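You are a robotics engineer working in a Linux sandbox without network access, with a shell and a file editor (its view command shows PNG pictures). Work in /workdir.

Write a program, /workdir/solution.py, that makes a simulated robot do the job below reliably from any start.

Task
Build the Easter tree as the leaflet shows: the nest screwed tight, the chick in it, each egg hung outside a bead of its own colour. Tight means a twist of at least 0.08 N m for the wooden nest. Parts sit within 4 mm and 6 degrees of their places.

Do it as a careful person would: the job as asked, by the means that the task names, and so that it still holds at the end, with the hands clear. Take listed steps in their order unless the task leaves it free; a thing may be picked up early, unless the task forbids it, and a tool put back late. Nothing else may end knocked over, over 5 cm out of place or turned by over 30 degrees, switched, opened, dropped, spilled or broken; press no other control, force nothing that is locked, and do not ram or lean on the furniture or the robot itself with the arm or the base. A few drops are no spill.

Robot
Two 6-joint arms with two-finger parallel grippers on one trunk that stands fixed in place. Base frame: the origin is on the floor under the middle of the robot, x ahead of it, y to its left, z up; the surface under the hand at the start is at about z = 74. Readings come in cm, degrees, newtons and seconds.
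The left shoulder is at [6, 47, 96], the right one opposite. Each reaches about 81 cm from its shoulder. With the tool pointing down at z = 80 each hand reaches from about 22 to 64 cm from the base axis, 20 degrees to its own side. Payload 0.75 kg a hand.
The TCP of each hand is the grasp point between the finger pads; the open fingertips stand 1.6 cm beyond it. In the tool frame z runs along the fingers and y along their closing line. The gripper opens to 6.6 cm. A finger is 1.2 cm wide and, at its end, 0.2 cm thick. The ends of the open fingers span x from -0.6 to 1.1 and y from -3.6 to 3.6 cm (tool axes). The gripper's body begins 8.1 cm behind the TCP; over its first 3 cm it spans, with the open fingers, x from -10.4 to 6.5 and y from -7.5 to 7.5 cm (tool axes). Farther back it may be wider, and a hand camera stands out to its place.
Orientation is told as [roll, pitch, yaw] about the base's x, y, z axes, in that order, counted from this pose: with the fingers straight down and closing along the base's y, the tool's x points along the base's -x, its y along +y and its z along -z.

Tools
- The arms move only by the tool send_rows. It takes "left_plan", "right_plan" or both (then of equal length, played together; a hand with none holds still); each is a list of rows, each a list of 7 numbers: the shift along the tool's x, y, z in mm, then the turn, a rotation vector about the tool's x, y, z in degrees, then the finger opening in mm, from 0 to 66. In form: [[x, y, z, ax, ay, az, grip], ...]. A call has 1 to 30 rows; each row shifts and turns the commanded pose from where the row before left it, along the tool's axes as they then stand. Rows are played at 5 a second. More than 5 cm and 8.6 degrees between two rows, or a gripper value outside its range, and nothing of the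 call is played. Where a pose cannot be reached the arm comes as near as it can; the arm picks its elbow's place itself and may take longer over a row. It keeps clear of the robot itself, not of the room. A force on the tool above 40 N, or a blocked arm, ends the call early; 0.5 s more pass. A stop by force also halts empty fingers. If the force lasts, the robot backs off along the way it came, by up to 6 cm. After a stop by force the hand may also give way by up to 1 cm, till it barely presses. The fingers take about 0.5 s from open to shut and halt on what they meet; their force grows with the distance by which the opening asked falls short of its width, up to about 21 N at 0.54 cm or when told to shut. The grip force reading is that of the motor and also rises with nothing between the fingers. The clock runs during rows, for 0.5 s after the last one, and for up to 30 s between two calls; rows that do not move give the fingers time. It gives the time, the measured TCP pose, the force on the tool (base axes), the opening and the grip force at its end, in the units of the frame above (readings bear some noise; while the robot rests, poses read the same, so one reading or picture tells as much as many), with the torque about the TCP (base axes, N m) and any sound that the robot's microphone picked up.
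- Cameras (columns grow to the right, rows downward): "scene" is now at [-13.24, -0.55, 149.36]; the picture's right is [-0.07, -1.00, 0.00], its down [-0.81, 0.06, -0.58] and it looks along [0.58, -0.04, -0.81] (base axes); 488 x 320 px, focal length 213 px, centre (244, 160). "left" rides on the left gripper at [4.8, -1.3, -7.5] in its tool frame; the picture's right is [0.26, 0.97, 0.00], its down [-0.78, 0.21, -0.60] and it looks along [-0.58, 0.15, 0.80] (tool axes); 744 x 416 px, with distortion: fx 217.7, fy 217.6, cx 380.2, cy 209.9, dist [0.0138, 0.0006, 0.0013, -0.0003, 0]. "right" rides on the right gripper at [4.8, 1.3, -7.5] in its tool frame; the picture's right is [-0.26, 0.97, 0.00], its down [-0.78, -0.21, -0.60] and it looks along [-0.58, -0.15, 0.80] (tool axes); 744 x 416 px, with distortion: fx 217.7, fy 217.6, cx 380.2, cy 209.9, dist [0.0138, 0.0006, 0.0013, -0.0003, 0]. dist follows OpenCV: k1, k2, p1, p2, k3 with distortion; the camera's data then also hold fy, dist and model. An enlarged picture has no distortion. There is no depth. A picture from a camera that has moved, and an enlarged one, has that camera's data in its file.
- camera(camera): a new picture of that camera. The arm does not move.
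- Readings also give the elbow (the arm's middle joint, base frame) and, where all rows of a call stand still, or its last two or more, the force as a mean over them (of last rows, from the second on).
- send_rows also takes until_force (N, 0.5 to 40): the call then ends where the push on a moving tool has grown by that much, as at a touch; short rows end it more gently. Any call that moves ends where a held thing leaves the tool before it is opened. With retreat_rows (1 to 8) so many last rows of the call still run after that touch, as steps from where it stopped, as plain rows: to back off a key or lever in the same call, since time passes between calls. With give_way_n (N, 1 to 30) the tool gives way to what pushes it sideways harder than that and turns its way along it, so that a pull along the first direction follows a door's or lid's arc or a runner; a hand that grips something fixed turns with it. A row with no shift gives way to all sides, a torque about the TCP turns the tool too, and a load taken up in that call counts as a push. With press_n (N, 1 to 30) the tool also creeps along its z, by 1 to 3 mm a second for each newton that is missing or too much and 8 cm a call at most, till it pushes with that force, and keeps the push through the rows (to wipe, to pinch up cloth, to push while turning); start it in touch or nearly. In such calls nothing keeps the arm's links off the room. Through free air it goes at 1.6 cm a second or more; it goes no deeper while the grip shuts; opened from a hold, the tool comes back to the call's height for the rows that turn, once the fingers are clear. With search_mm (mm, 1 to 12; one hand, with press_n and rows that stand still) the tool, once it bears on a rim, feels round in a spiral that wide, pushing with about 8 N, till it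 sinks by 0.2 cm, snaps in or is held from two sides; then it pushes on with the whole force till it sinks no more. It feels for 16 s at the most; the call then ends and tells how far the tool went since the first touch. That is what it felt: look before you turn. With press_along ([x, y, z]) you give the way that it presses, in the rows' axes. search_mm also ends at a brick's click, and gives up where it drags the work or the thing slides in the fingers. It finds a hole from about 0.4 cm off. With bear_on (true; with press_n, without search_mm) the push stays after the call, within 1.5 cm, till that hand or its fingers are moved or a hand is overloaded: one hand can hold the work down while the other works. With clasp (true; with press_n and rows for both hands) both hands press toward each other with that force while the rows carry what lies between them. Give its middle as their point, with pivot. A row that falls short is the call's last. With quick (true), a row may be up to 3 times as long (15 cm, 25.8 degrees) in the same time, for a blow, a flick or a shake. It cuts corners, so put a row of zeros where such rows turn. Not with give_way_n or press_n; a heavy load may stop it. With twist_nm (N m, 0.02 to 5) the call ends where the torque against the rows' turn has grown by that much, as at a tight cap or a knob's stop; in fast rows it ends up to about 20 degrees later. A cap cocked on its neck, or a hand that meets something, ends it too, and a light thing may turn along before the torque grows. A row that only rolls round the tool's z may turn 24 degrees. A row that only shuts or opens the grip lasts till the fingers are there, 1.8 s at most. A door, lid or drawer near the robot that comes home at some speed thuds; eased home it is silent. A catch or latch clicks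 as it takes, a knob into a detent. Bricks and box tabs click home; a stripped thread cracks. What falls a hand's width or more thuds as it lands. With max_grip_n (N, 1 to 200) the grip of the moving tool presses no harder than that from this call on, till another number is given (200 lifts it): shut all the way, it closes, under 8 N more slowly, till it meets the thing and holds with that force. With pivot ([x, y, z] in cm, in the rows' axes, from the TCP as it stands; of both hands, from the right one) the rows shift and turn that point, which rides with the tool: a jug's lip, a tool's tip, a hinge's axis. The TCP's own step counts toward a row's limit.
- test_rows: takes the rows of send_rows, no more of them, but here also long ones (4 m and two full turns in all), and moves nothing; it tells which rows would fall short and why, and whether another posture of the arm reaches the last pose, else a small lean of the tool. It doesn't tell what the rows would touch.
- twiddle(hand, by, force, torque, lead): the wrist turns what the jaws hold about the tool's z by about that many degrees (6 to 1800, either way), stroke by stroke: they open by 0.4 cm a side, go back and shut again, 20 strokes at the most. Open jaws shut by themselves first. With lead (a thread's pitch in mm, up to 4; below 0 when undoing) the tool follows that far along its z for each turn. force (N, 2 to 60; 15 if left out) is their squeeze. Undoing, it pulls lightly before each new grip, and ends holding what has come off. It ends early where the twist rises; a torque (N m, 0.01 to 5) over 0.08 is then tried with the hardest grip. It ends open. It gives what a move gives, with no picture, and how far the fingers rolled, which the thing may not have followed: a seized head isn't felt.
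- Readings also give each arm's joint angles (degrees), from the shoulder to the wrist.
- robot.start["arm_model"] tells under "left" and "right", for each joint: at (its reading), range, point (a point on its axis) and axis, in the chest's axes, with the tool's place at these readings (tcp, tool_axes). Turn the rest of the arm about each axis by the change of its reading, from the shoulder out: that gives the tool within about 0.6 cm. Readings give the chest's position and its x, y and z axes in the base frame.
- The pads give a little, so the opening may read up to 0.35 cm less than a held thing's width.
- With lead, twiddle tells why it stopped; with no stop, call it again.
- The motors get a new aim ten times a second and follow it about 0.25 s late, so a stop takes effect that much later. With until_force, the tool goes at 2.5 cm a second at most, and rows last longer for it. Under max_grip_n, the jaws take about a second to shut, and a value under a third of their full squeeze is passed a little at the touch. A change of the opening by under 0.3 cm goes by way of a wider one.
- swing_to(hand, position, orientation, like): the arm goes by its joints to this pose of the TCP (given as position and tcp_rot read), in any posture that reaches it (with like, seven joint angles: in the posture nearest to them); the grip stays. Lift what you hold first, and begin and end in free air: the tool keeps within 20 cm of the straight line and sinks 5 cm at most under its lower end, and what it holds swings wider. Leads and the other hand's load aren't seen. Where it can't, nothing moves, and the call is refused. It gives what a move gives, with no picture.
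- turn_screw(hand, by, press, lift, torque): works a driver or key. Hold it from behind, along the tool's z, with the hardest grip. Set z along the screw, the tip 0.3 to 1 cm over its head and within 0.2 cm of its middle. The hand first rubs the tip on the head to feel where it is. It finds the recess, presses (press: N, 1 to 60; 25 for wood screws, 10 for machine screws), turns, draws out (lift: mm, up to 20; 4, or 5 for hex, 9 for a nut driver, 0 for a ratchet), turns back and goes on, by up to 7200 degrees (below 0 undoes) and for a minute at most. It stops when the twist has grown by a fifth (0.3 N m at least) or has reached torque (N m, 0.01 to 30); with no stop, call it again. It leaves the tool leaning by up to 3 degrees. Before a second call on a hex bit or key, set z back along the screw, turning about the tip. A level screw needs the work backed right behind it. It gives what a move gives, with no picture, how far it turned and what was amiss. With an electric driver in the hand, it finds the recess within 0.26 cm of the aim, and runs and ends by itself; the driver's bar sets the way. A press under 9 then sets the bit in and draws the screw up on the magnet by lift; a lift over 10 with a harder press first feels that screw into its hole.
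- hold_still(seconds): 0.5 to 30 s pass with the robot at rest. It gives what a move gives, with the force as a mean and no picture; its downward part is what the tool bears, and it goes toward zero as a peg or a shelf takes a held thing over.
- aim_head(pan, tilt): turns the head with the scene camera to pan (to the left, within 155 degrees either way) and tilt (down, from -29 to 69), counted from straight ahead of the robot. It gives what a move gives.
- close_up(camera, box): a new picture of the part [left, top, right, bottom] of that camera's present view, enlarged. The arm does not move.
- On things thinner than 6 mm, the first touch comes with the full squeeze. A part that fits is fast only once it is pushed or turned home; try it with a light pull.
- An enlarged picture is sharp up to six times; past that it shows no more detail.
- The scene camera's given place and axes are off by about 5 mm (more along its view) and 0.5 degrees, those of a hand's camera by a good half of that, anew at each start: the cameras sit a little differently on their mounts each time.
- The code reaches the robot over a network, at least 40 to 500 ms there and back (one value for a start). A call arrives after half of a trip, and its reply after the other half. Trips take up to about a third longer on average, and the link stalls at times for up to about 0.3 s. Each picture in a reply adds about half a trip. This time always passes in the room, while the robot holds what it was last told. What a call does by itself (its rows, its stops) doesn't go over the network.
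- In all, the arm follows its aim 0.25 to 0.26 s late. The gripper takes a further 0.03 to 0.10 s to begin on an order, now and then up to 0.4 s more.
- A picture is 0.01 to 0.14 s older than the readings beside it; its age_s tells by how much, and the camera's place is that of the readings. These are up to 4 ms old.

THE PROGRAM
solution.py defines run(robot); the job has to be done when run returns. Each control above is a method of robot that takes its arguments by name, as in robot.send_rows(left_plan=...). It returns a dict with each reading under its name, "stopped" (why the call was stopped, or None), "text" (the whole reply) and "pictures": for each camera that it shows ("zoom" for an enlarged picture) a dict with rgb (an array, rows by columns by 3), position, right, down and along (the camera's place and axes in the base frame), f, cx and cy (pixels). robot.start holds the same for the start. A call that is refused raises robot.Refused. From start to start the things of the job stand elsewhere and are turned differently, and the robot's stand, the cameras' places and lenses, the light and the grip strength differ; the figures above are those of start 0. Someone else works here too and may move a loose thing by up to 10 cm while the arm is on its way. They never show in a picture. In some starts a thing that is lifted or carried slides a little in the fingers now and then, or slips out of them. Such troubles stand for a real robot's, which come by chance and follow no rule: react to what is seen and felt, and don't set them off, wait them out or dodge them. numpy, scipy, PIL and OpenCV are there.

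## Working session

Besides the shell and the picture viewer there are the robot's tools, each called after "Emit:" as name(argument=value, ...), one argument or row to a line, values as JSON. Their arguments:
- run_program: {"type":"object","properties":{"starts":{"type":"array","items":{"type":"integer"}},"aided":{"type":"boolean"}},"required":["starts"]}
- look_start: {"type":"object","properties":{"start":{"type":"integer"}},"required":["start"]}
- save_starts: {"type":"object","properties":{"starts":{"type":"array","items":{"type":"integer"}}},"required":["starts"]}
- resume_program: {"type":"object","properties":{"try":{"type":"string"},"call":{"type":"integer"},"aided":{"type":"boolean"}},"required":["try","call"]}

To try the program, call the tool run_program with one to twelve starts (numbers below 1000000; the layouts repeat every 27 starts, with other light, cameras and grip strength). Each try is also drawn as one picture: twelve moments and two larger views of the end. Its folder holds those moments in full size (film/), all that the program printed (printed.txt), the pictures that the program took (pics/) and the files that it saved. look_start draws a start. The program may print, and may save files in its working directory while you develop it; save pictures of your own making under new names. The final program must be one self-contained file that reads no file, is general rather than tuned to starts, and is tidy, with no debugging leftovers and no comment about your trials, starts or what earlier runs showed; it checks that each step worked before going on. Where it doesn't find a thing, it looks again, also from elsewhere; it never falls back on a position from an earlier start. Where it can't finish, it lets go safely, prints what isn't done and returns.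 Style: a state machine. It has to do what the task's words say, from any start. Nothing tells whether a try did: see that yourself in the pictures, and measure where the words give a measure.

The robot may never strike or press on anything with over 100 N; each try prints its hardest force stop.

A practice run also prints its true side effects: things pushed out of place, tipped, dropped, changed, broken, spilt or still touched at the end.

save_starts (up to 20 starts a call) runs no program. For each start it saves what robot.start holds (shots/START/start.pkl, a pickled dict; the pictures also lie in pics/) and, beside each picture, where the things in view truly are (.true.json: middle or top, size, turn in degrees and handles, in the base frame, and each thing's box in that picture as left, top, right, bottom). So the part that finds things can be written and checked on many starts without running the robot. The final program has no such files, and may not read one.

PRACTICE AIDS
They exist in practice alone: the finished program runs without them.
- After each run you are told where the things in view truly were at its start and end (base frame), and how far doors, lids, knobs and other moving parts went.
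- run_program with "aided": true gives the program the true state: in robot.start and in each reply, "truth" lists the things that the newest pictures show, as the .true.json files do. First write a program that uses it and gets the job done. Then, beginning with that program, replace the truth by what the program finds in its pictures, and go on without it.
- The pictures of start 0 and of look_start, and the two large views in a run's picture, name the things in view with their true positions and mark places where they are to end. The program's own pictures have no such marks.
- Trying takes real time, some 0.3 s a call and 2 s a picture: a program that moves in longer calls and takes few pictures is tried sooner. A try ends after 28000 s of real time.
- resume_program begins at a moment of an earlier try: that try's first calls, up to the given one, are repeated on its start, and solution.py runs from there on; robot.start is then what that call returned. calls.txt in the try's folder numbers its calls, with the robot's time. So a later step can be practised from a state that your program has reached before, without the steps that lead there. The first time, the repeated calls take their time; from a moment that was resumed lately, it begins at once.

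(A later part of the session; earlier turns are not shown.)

Emit:
run_program(
  starts=[1,3],
)

```text
start 1: the program ran to its end; ended at 32 s after 38 calls; force stops 0; side effects: none; picture: runs/026_start1/film.png
truly, at the start (base frame, cm): long trunk piece middle [42.4, 8.5, 79.2], turned -19.0 degrees; longest branch middle [27.7, -2.0, 75.7], turned -90.0 degrees; hanging egg middle [32.1, -14.6, 77.7], turned -92.0 degrees; short trunk piece middle [48.5, 9.6, 77.7], turned -177.0 degrees; long branch middle [27.7, -32.0, 75.7], turned -90.0 degrees; hanging egg middle [47.6, -45.4, 77.7], turned 140.0 degrees; hanging egg middle [30.7, -47.7, 77.7], turned -53.0 degrees; short trunk piece middle [43.5, -1.8, 77.7], turned -5.0 degrees; short branch middle [34.0, -2.0, 75.7], turned -90.0 degrees; hanging egg middle [50.2, -61.0, 77.1], turned 9.0 degrees; hanging egg middle [39.4, -52.4, 77.7], turned 167.0 degrees; studded trunk piece middle [33.4, 17.7, 77.3], turned -88.0 degrees; shortest branch middle [34.0, -32.0, 75.7], turned -90.0 degrees; hanging egg middle [59.2, -60.1, 77.1], turned 8.0 degrees; hanging egg middle [58.4, -51.1, 77.1], turned -130.0 degrees; wooden chick middle [55.5, 18.1, 76.8], turned 166.0 degrees
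truly, at the end (base frame, cm): long trunk piece middle [42.4, 8.5, 79.2], turned -19.0 degrees; longest branch middle [27.7, -2.0, 75.7], turned -90.0 degrees; hanging egg middle [32.1, -14.6, 77.7], turned -92.0 degrees; hanging egg middle [65.6, -45.9, 77.1], turned -18.0 degrees; short trunk piece middle [48.5, 9.6, 77.7], turned -177.0 degrees; long branch middle [27.7, -32.0, 75.7], turned -90.0 degrees; hanging egg middle [47.6, -45.4, 77.7], turned 140.0 degrees; hanging egg middle [30.7, -47.7, 77.7], turned -53.0 degrees; short trunk piece middle [43.5, -1.8, 77.7], turned -5.0 degrees; short branch middle [34.0, -2.0, 75.7], turned -90.0 degrees; hanging egg middle [50.2, -61.0, 77.1], turned 9.0 degrees; hanging egg middle [39.4, -52.4, 77.7], turned 167.0 degrees; studded trunk piece middle [33.4, 17.7, 77.3], turned -88.0 degrees; shortest branch middle [34.0, -32.0, 75.7], turned -90.0 degrees; hanging egg middle [59.2, -60.1, 77.1], turned 8.0 degrees; hanging egg middle [58.4, -51.1, 77.1], turned -130.0 degrees
step(st) if hasattr(job,'step') else st()
            ~~~~~~~~^^^^
  File "/workdir/src/70_job.py", line 21, in step
    return state()
  File "/workdir/src/70_job.py", line 38, in survey
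    self.scene.survey()
    ~~~~~~~~~~~~~~~~~^^
  File "/workdir/src/65_scene.py", line 36, in survey
    self.track_tree(view)
    ~~~~~~~~~~~~~~~^^^^^^
  File "/workdir/src/65_scene.py", line 75, in track_tree
    for part in tree.branches + [tree.spigot] * (norm(moved) > 1):
                                ~~~~~~~~~~~~~~^~~~~~~~~~~~~~~~~~~
TypeError: can't multiply sequence by non-int of type 'numpy.bool'

start 3: the program ran to its end; ended at 31 s after 38 calls; force stops 0; side effects: none; picture: runs/026_start3/film.png
truly, at the start (base frame, cm): long trunk piece middle [45.9, 10.9, 79.2], turned -57.0 degrees; longest branch middle [27.7, -7.0, 75.7], turned -90.0 degrees; hanging egg middle [32.0, -67.1, 77.1], turned 122.0 degrees; hanging egg middle [54.5, -62.3, 77.1], turned -32.0 degrees; short trunk piece middle [44.9, 2.8, 77.7], turned 33.0 degrees; long branch middle [27.7, -37.0, 75.7], turned -90.0 degrees; hanging egg middle [39.6, -65.2, 77.1], turned -141.0 degrees; hanging egg middle [52.2, -36.2, 77.7], turned 128.0 degrees; short trunk piece middle [56.0, 23.6, 77.1], turned -74.0 degrees; short branch middle [34.0, -7.0, 75.7], turned -90.0 degrees; hanging egg middle [37.7, -56.7, 77.7], turned 112.0 degrees; studded trunk piece middle [50.8, 4.7, 77.3], turned -19.0 degrees; shortest branch middle [34.0, -37.0, 75.7], turned -90.0 degrees; hanging egg middle [62.5, -48.8, 75.3], turned 126.0 degrees; hanging egg middle [32.3, -53.4, 77.7], turned -124.0 degrees; wooden chick middle [31.5, 10.8, 76.8], turned 99.0 degrees
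truly, at the end (base frame, cm): long trunk piece middle [45.9, 10.9, 79.2], turned -57.0 degrees; longest branch middle [27.7, -7.0, 75.7], turned -90.0 degrees; hanging egg middle [32.0, -67.1, 77.1], turned 122.0 degrees; hanging egg middle [54.5, -62.3, 77.1], turned -32.0 degrees; short trunk piece middle [44.9, 2.8, 77.7], turned 33.0 degrees; long branch middle [27.7, -37.0, 75.7], turned -90.0 degrees; hanging egg middle [39.6, -65.2, 77.1], turned -141.0 degrees; hanging egg middle [52.2, -36.2, 77.7], turned 128.0 degrees; short trunk piece middle [56.0, 23.6, 77.1], turned -74.0 degrees; short branch middle [34.0, -7.0, 75.7], turned -90.0 degrees; hanging egg middle [37.7, -56.7, 77.7], turned 112.0 degrees; hanging egg middle [58.2, -45.8, 77.1], turned 153.0 degrees; studded trunk piece middle [50.8, 4.7, 77.3], turned -19.0 degrees; shortest branch middle [34.0, -37.0, 75.7], turned -90.0 degrees; hanging egg middle [62.5, -48.8, 75.3], turned 126.0 degrees; hanging egg middle [32.3, -53.4, 77.7], turned -124.0 degrees
step(st) if hasattr(job,'step') else st()
            ~~~~~~~~^^^^
  File "/workdir/src/70_job.py", line 21, in step
    return state()
  File "/workdir/src/70_job.py", line 38, in survey
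    self.scene.survey()
    ~~~~~~~~~~~~~~~~~^^
  File "/workdir/src/65_scene.py", line 36, in survey
    self.track_tree(view)
    ~~~~~~~~~~~~~~~^^^^^^
  File "/workdir/src/65_scene.py", line 75, in track_tree
    for part in tree.branches + [tree.spigot] * (norm(moved) > 1):
                                ~~~~~~~~~~~~~~^~~~~~~~~~~~~~~~~~~
TypeError: can't multiply sequence by non-int of type 'numpy.bool'
```

```bash
cd /workdir && tools/sm 026
```

```text
026_start1 ['38 END built 0'] t=24 cpu=2 appr 0 down 0 att 0 search 0 room 0
      TypeError: can't multiply sequence by non-int of type 'numpy.bool'
026_start3 ['38 END built 0'] t=23 cpu=2 appr 0 down 0 att 0 search 0 room 0
      TypeError: can't multiply sequence by non-int of type 'numpy.bool'
```

```bash
cd /workdir && git status --short | head && wc -l src/*.py
```

```text
   127 src/00_head.py
   230 src/10_shapes.py
   133 src/15_parts.py
   292 src/20_vision.py
   245 src/30_arm.py
   179 src/40_desk.py
   178 src/50_plan.py
   103 src/60_tree.py
   139 src/65_scene.py
   558 src/70_job.py
  2184 total
```

```bash
cd /workdir && cat src/00_head.py src/10_shapes.py src/15_parts.py
```

```text
"""Builds the Easter tree of the leaflet. Lengths are in cm, angles in degrees."""
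import contextlib
import copy
import functools
import itertools

import cv2
import numpy as np
from numpy.linalg import inv
from scipy.sparse.csgraph import dijkstra
from scipy.spatial import cKDTree
from scipy.spatial.transform import Rotation

# ---------------------------------------------------------------- geometry

UP = np.array([0.0, 0.0, 1.0])


def unit(v):
    v = np.asarray(v, float)
    return v / np.maximum(norm(v), 1e-12)[..., None]


def norm(v):
    return np.sqrt(np.einsum("...i,...i", v, v))


def wrap(angle, period=360.0):
    return (angle + period / 2) % period - period / 2


def heading(v):
    return np.degrees(np.arctan2(v[1], v[0]))


def level(angle):
    """Horizontal unit vector(s) of a heading."""
    a = np.radians(angle)
    return np.stack([np.cos(a), np.sin(a), 0 * a], -1)


def shift(x, y, z):
    T = np.eye(4)
    T[:3, 3] = x, y, z
    return T


def turn(x, y, z):
    """Pose of a rotation vector."""
    T = np.eye(4)
    T[:3, :3] = cv2.Rodrigues(np.radians([float(x), float(y), float(z)]))[0]
    return T


def motion(x):
    """Pose of three shifts and a rotation vector."""
    T = turn(*x[3:6])
    T[:3, 3] = x[:3]
    return T


def apply(T, points):
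    return np.asarray(points, float) @ T[:3, :3].T + T[:3, 3]


def rotvec(T):
    return Rotation.from_matrix(T[:3, :3]).as_rotvec(degrees=True)


def nudged(T, x):
    """T shifted along and turned about the outer axes, round its own origin."""
    out = turn(*x[3:6]) @ T
    out[:3, 3] = T[:3, 3] + x[:3]
    return out


def offset(A, B):
    """The nudge that takes pose A to pose B."""
    return np.r_[B[:3, 3] - A[:3, 3], rotvec(B[:3, :3] @ A[:3, :3].T)]


def slid(T, x):
    """T shifted along the outer x and y axes and turned about the upright one."""
    return nudged(T, np.r_[x[:2], 0, 0, 0, x[2]])


def raised(T, height):
    return shift(0, 0, height) @ T


def angle_between(a, b):
    return np.degrees(np.arccos(np.clip(np.sum(unit(a) * unit(b), -1), -1, 1)))


def tilt_of(T):
    return angle_between(T[:3, 2], UP)


def frame(origin, z, y):
    """Pose with the given z axis, and its y axis as near to y as can be."""
    T = shift(*origin)
    T[:3, 2] = unit(z)
    T[:3, 0] = unit(np.cross(y, z))
    T[:3, 1] = np.cross(T[:3, 2], T[:3, 0])
    return T


def spaced(a, b, step):
    """Points at the middles of equal pieces of the line from a to b."""
    a, b = np.asarray(a, float), np.asarray(b, float)
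    n = max(1, int(round(norm(b - a) / step)))
    return a + np.outer((np.arange(n) + 0.5) / n, b - a)


def thinned(points, gap):
    """Those of the points that keep a gap from the ones kept before them."""
    keep = np.ones(len(points), bool)
    for k, near in enumerate(cKDTree(points).query_ball_point(points, gap)):
        if keep[k]:
            keep[near], keep[k] = False, True
    return points[keep]


def grid(*axes):
    return np.array(list(itertools.product(*axes)), float)


# ---------------------------------------------------------------- shapes
# A solid gives its signed distance, its sharp edges and the outline of its round
# sides from an eye. Edges are rows of a point and a tangent; a tangent of double
# length marks an edge that is known to be lighter on its left.

NO_EDGES = np.zeros((0, 6))


def line_edge(a, b, step):
    points = spaced(a, b, step)
    return np.c_[points, np.tile(unit(np.subtract(b, a)), (len(points), 1))]


def circle_edge(radius, z, step):
    angles = np.linspace(0, 360, max(8, int(2 * np.pi * radius / step)), endpoint=False)
    return np.c_[radius * level(angles) + z * UP, level(angles + 90)]


class Box:
    def __init__(self, low, high):
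        self.low, self.high = np.array(low, float), np.array(high, float)

    def distance(self, p):
        d = np.maximum(self.low - p, p - self.high)
        return norm(np.maximum(d, 0)) + np.minimum(d.max(-1), 0)

    def creases(self, step):
        corners = list(itertools.product(*zip(self.low, self.high)))
        return np.vstack([line_edge(a, b, step) for a, b in itertools.combinations(corners, 2)
                          if np.count_nonzero(np.subtract(a, b)) == 1])

    def outline(self, eye, step):
        return NO_EDGES


def square(width, bottom, top):
    return Box((-width / 2, -width / 2, bottom), (width / 2, width / 2, top))


class Wedge:
    """A box that narrows along z; each section is (z, low x, high x, low y, high y)."""

    def __init__(self, sections):
        self.sections = np.array(sections, float)
        self.corners = np.array([[(x0, y0, z), (x0, y1, z), (x1, y1, z), (x1, y0, z)]
                                 for z, x0, x1, y0, y1 in sections])

    def distance(self, p):
        heights = self.sections[:, 0]
        x0, x1, y0, y1 = (np.interp(p[..., 2], heights, column) for column in self.sections.T[1:])
        x, y, z = np.moveaxis(p, -1, 0)
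        return np.max([x0 - x, x - x1, y0 - y, y - y1, heights[0] - z, z - heights[-1]], 0)

    def creases(self, step):
        root, tip = self.corners[-2:]
        lines = list(zip(root, tip)) + list(zip(tip, np.roll(tip, 1, 0)))
        return np.vstack([line_edge(a, b, step) for a, b in lines])

    def outline(self, eye, step):
        return NO_EDGES


class Lathe:
    """Turned about an upright axis; the profile is (radius, z) from the bottom up."""

    def __init__(self, profile, rims=(0, -1), at=(0, 0)):
        self.profile, self.rims, self.at = np.array(profile, float), rims, np.array([*at, 0.0])

    def distance(self, p):
        radii, heights = self.profile.T
        side = norm(p[..., :2] - self.at[:2]) - np.interp(p[..., 2], heights, radii)
        end = np.maximum(heights[0] - p[..., 2], p[..., 2] - heights[-1])
        return np.where((side > 0) & (end > 0), np.hypot(side, end), np.maximum(side, end))

    def creases(self, step):
        rims = [circle_edge(*self.profile[i], step) for i in self.rims]
        return np.vstack([NO_EDGES] + rims) + np.r_[self.at, 0, 0, 0]

    def outline(self, eye, step):
        eye = eye - self.at
        edges = [NO_EDGES]
        for (r0, z0), (r1, z1) in zip(self.profile, self.profile[1:]):
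            cosine = (r0 + (r1 - r0) / (z1 - z0) * (eye[2] - z0)) / max(norm(eye[:2]), 1e-6)
            if abs(cosine) < 1:
                spread = np.degrees(np.arccos(cosine))
                for way in level(heading(eye) + np.array([-spread, spread])):
                    edges.append(line_edge(r0 * way + z0 * UP, r1 * way + z1 * UP, step))
        return np.vstack(edges) + np.r_[self.at, 0, 0, 0]


def cylinder(radius, bottom, top, **options):
    return Lathe([(radius, bottom), (radius, top)], **options)


class Ball:
    """An ellipsoid; with a taper it narrows toward the top like an egg, and bands run round it."""

    def __init__(self, centre, radii, taper=0.0, bands=()):
        self.centre, self.radii, self.taper = np.array(centre, float), np.ones(3) * radii, taper
        self.bands = np.array(bands)

    def distance(self, p):
        q = (p - self.centre) / self.radii
        q[..., :2] /= 1 - self.taper * np.clip(q[..., 2:], -1, 1)
        return (norm(q) - 1) * self.radii.min()

    def creases(self, step):
        z = (self.bands - self.centre[2]) / self.radii[2]
        radii = self.radii[0] * np.sqrt(1 - z * z) * (1 - self.taper * z)
        return np.vstack([NO_EDGES] + [circle_edge(radius, height, 1.5 * step) * np.repeat([1, way], 3)
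                                       for radius, height, way in zip(radii, self.bands, itertools.cycle((2, -2)))])

    def outline(self, eye, step):
        e = (eye - self.centre) / self.radii
        d = max(norm(e), 1.01)
        n = max(8, int(2 * np.pi * self.radii.mean() / step))
        circle = np.sqrt(1 - d ** -2) * level(np.arange(n) * 360 / n) + UP / d
        q = apply(frame((0, 0, 0), e, (0.3, 0.9, 0.01)), circle)
        q[:, :2] *= 1 - self.taper * q[:, 2:]
        points = q * self.radii + self.centre
        return np.c_[points, unit(np.roll(points, 1, 0) - np.roll(points, -1, 0))]


class Rod:
    def __init__(self, a, b, radius):
        self.a, self.b, self.radius = np.array(a, float), np.array(b, float), radius

    def distance(self, p):
        way = self.b - self.a
        share = np.clip((p - self.a) @ way / (way @ way), 0, 1)
        return norm(p - self.a - share[..., None] * way) - self.radius

    def creases(self, step):
        return NO_EDGES

    def spine(self, step):
        return line_edge(self.a, self.b, step)

    def outline(self, eye, step):
        spine = self.spine(step)
        side = self.radius * unit(np.cross(spine[:, 3:], spine[:, :3] - eye))
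        side = np.c_[side, 0 * side]
        return np.vstack([spine + side, spine - side])


class Hoop(Rod):
    """A wire ring in the y-z plane."""

    def __init__(self, height, span, radius):
        super().__init__(height * UP, height * UP, radius)
        self.span = span

    def distance(self, p):
        q = p - self.a
        return np.hypot(norm(q[..., 1:]) - self.span, q[..., 0]) - self.radius

    def spine(self, step):
        return circle_edge(self.span, 0, step)[:, [2, 0, 1, 5, 3, 4]] + np.r_[self.a, 0, 0, 0]


class Shape:
    """Solids joined, less some hollows."""

    SIGHT = np.array([0.12, 0.25, 0.45, 0.7, 1.0, 1.4, 1.9, 2.6, 3.4, 4.4, 5.6, 7.0])

    def __init__(self, solids, hollows=(), step=0.25):
        self.solids, self.hollows, self.step = solids, hollows, step
        self.corners = [s.creases(step) for s in solids]
        creases = np.vstack(self.corners + [s.creases(step) for s in hollows])
        self.creases = creases[np.abs(self.distance(creases[:, :3])) < 0.03]

    def distance(self, p):
        d = np.min([s.distance(p) for s in self.solids], 0)
        for hollow in self.hollows:
            d = np.maximum(d, -hollow.distance(p))
        return d

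    def edges(self, eye):
        """The edges that show from the eye."""
        edges = np.vstack([self.creases] + [s.outline(eye, self.step) for s in self.solids])
        points = edges[:, None, :3]
        sight = points + self.SIGHT[:, None] * unit(eye - points)
        return edges[self.distance(sight).min(1) > -0.015]

    def hulls(self, eye):
        """For each bulky solid, points whose convex hull covers it as seen from the eye."""
        return [np.vstack([corners, solid.outline(eye, self.step)])[:, :3]
                for solid, corners in zip(self.solids, self.corners) if not isinstance(solid, Hoop)]

    def lattice(self, step):
        """Points that fill the box round the shape."""
        points = np.vstack([self.edges(100 * eye + 1)[:, :3] for eye in np.vstack([np.eye(3), -np.eye(3)])])
        middle, counts = (points.min(0) + points.max(0)) / 2, np.ceil(np.ptp(points, axis=0) / 2 / step)
        return middle + step * np.stack(np.meshgrid(*(np.arange(-n, n + 1) for n in counts)), -1).reshape(-1, 3)

    def core(self):
        """Some points well inside."""
        points = self.lattice(0.2)
        return thinned(points[self.distance(points) < -0.17], 0.7)

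    def skin(self):
        """Points all over the surface."""
        points = self.lattice(self.step)
        points = points[np.abs(self.distance(points)) < self.step] + 1e-3
        for _ in range(2):
            slope = np.stack([self.distance(points + e) - self.distance(points - e) for e in 1e-4 * np.eye(3)], 1)
            points = points - self.distance(points)[:, None] * unit(slope)
        return thinned(np.vstack([self.creases[:, :3], points]), 2 * self.step)

    def cover(self, slack):
        """Rows of centre and radius of balls that hold the shape and stand out by the slack at most."""
        centres = self.lattice(max(slack / 2, 0.2))
        radii = slack - self.distance(centres)
        centres, radii = centres[radii > slack], radii[radii > slack]
        holds = np.array([norm(self.skin - centre) < radius for centre, radius in zip(centres, radii)])
        balls = []
        while holds.any():
            best = holds.sum(1).argmax()
            balls.append([*centres[best], radii[best]])
            holds = holds[:, ~holds[best]]
        return np.array(balls)


class Thing:
    def __init__(self, shape, pose):
        self.shape, self.pose = shape, pose


# ---------------------------------------------------------------- the kit and the hand

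TABLE, MAT_TOP = 74.0, 74.6
MAT_HALF = np.array([16.5, 39.0])
PEG, TRUNK_RADIUS, HUB = 1.4, 1.6, 1.2
RING_HEIGHT, ROD_HEIGHT = 5.07, 0.6
RACK_HOLES = [(x, -18 - 5.4 * k) for x in (3.5, 11.5) for k in range(4)]

MAT = Shape([Box((*-MAT_HALF, -0.001), (*MAT_HALF, 0))], step=1.0)
RACKS = Shape([Box((x - 1.9, -36.2, 0), (x + 1.9, -16, 1.3)) for x in (3.5, 11.5)],
              [cylinder(1.3, 0, 1.3, rims=(1,), at=hole) for hole in RACK_HOLES], step=0.7)
LEAFLET = Shape([Box((0, -21, 0), (0.001, 21, 29.7))], step=1.0)
BASE = Shape([Lathe([(7, 0), (7.04, 1.7), (6.54, 2.2)], rims=(0, 1, 2)), square(PEG, 2.2, 3.76)])


def trunk_shape(shoulder, top, *stud):
    return Shape([cylinder(TRUNK_RADIUS, 0.03, shoulder - 0.03), square(PEG, shoulder - 0.03, top - 0.04), *stud],
                 [square(1.5, 0.03, 1.8)], step=0.16)


def branch_shape(half):
    solids = [cylinder(TRUNK_RADIUS, 0.04, HUB - 0.04)]
    for way in (1, -1):
        knee, tip = (way * (half - 2.05), 0, ROD_HEIGHT), (way * (half - 0.35), 0, 1.85)
        solids += [Rod((way * 1.5, 0, ROD_HEIGHT), knee, 0.3), Rod(knee, tip, 0.3), Ball(tip, 0.3),
                   Ball((way * (half - 3.22), 0, ROD_HEIGHT), 0.55)]
    return Shape(solids, [square(1.46, 0.04, HUB - 0.04)])


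NEST = Shape([Lathe([(1.25, 0), (1.72, 0.65), (2.03, 1.25), (2.1, 1.8), (2.03, 2.38)])],
             [cylinder(1.6, 1.3, 2.38, rims=(1,))], step=0.2)
CHICK = Shape([Ball((0, 0, 1.1), (1.4, 1.4, 1.5)), Ball((0.17, 0, 3.28), 1.03),
               Ball((-0.11, 1.35, 1.55), (0.78, 0.25, 0.53)), Ball((-0.11, -1.35, 1.55), (0.78, 0.25, 0.53)),
               Ball((1.25, 0, 3.2), (0.4, 0.2, 0.2))], [square(6, -1, 0)], step=0.16)
EGG = Shape([Ball((0, 0, 2.03), (1.5, 1.5, 2.05), taper=0.09, bands=(1.25, 1.6, 2.26, 2.59)),
             Hoop(RING_HEIGHT, 1.04, 0.09)], step=0.16)

FINGER = [(-8.1, -2.3, 2.3, 0.5, 2.9), (-5.2, -3.0, 2.8, 0.6, 2.7),
          (-1.5, -1.28, 1.42, 0.31, 1.6), (1.61, -0.19, 0.835, 0.0, 0.06)]
HAND = Shape([Box((-3.4, -7.5, -10.8), (2.5, 7.5, -8.1)), Box((-11.2, -2.4, -14), (-6, 2.4, -9.3)),
              Box((-7, -1.5, -13.3), (-3, 1.5, -10.5)), cylinder(3.5, -21, -10.5),
              Rod((2, 0, -8.8), (4.6, 0, -8.2), 1.0), Rod((5.4, -1.45, -8), (5.4, 1.45, -8), 1.15)], step=0.4)
SURROUNDINGS = Shape([Box((-20, -61, -1), (45, -60, 50)), Box((44, -61, -1), (45, 60, 50)),
                      Box((36, -60, -1), (45, -35, 16)), Box((-16, 56, -1), (14, 75, 2)),
                      Box((14, 56, -1), (30, 75, 28))], step=0.8)


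@functools.lru_cache(64)
def fingers_shape(opening):
    half = opening / 2
    return Shape([Wedge([(z, x0, x1, half + y0, half + y1) for z, x0, x1, y0, y1 in FINGER]),
                  Wedge([(z, x0, x1, -half - y1, -half - y0) for z, x0, x1, y0, y1 in FINGER])], step=0.1)


class Grasp:
    """A way to hold a part: the tool's pose in the part's frame, the width held and a cost."""

    def __init__(self, point, width, azimuth, pitch, depth, cost=0.0, aside=0.28):
        approach = apply(turn(*pitch * level(azimuth)), -UP)
        self.tool = frame(point, approach, level(azimuth)) @ shift(-aside, 0, -depth)
        self.point, self.width, self.pitch, self.cost = np.array(point, float), width, pitch, cost
        self.opening = width + 1.2


class Kind:
    """A sort of part. Its heart is the middle of its body; it looks the same after a turn by
    its period; each rest is a tilt in which it can lie, with the heart's height. Each hold is
    a point, the width there, azimuths, pitches, the place along the fingers and a cost."""

    def __init__(self, name, shape, colour, heart, period, rests, holds, rise=0.0):
        self.name, self.shape, self.colour, self.period, self.rise = name, shape, colour, period, rise
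        self.heart, self.rests, self.holds = heart * UP, [(0, heart), *rests], holds

    def resting(self, rest, yaw):
        tilt, height = rest
        return shift(0, 0, height) @ turn(0, 0, yaw) @ turn(0, tilt, 0) @ shift(*-self.heart)

    def balls(self):
        return self.shape.cover(0.35)

    def grasps(self):
        grasps = [Grasp(point, width, azimuth, pitch, *rest) for point, width, azimuths, pitches, *rest
                  in self.holds for azimuth in azimuths for pitch in pitches]
        return [grasp for grasp in grasps
                if HAND.distance(apply(inv(grasp.tool), self.shape.skin[::3])).min() > 0.5 and
                fingers_shape(grasp.opening).distance(apply(inv(grasp.tool), self.shape.skin)).min() > 0.2]


ROUND, SQUARE = range(0, 360, 15), range(0, 360, 90)


def up_to(pitch):
    return range(-pitch, pitch + 1, 15)


class Trunk(Kind):
    def __init__(self, name, shoulder, top, *stud):
        holds = [(min(shoulder - 1.2, 3.6) * UP, 3.2, ROUND, up_to(120), 0.8, 0.2)]
        if not stud:
            holds.append(((shoulder + 1.4) * UP, PEG, SQUARE, up_to(60), 0.9))
        super().__init__(name, trunk_shape(shoulder, top, *stud), "wood", shoulder / 2, 90, [(90, 1.6)], holds)
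        self.rise, self.top = shoulder, self.shape.creases[:, 2].max()


class Branch(Kind):
    def __init__(self, name, half):
        across = [side + skew for side in (90, 270) for skew in up_to(30)]
        super().__init__(name, branch_shape(half), "green", HUB / 2, 180, [],
                         [(0.7 * UP, 3.2, across, [0], 1.1), (0.7 * UP, 3.2, across, [-15, 15], 1.25, 0.1),
                          (0.7 * UP, 3.2, across, [-30, 30], 1.35, 0.3)])
        self.rise, self.half = HUB, half


class Egg(Kind):
    def __init__(self, colour):
        super().__init__(colour + " egg", EGG, colour, 2.0, 180, [(94, 1.5)],
                         [(1.75 * UP, 3.0, ROUND, up_to(135), 0.85), (2.15 * UP, 3.0, ROUND, up_to(60), 1.15, 1.0)])


FOOT = Kind("base", BASE, "green", 1.0, 90, [], [(3.2 * UP, PEG, SQUARE, up_to(30), 1.15)], rise=2.2)
LONG_TRUNK, SHORT_TRUNK = Trunk("long trunk piece", 6.5, 9.3), Trunk("short trunk piece", 3.4, 6.2)
STUDDED_TRUNK = Trunk("studded trunk piece", 3.4, 4.55, cylinder(0.28, 4.5, 5.4, rims=(1,)))
BRANCHES = {"pink": Branch("longest branch", 13.85), "blue": Branch("long branch", 11.85),
            "yellow": Branch("short branch", 9.45), "purple": Branch("shortest branch", 7.45)}
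BOWL = Kind("nest", NEST, "wood", 1.2, 360, [(180, 1.2)],
            [(1.75 * UP, 4.2, ROUND, [0], 0.6, 0.0, 0.0), (1.75 * UP, 4.2, ROUND, up_to(60), 0.85, 0.1)], rise=1.42)
BIRD = Kind("chick", CHICK, "yellow", 2.0, 360, [(102, 1.2)],
            [((0.17, 0, 3.28), 2.06, ROUND, up_to(105), 0.9)])
EGGS = {colour: Egg(colour) for colour in BRANCHES}
```

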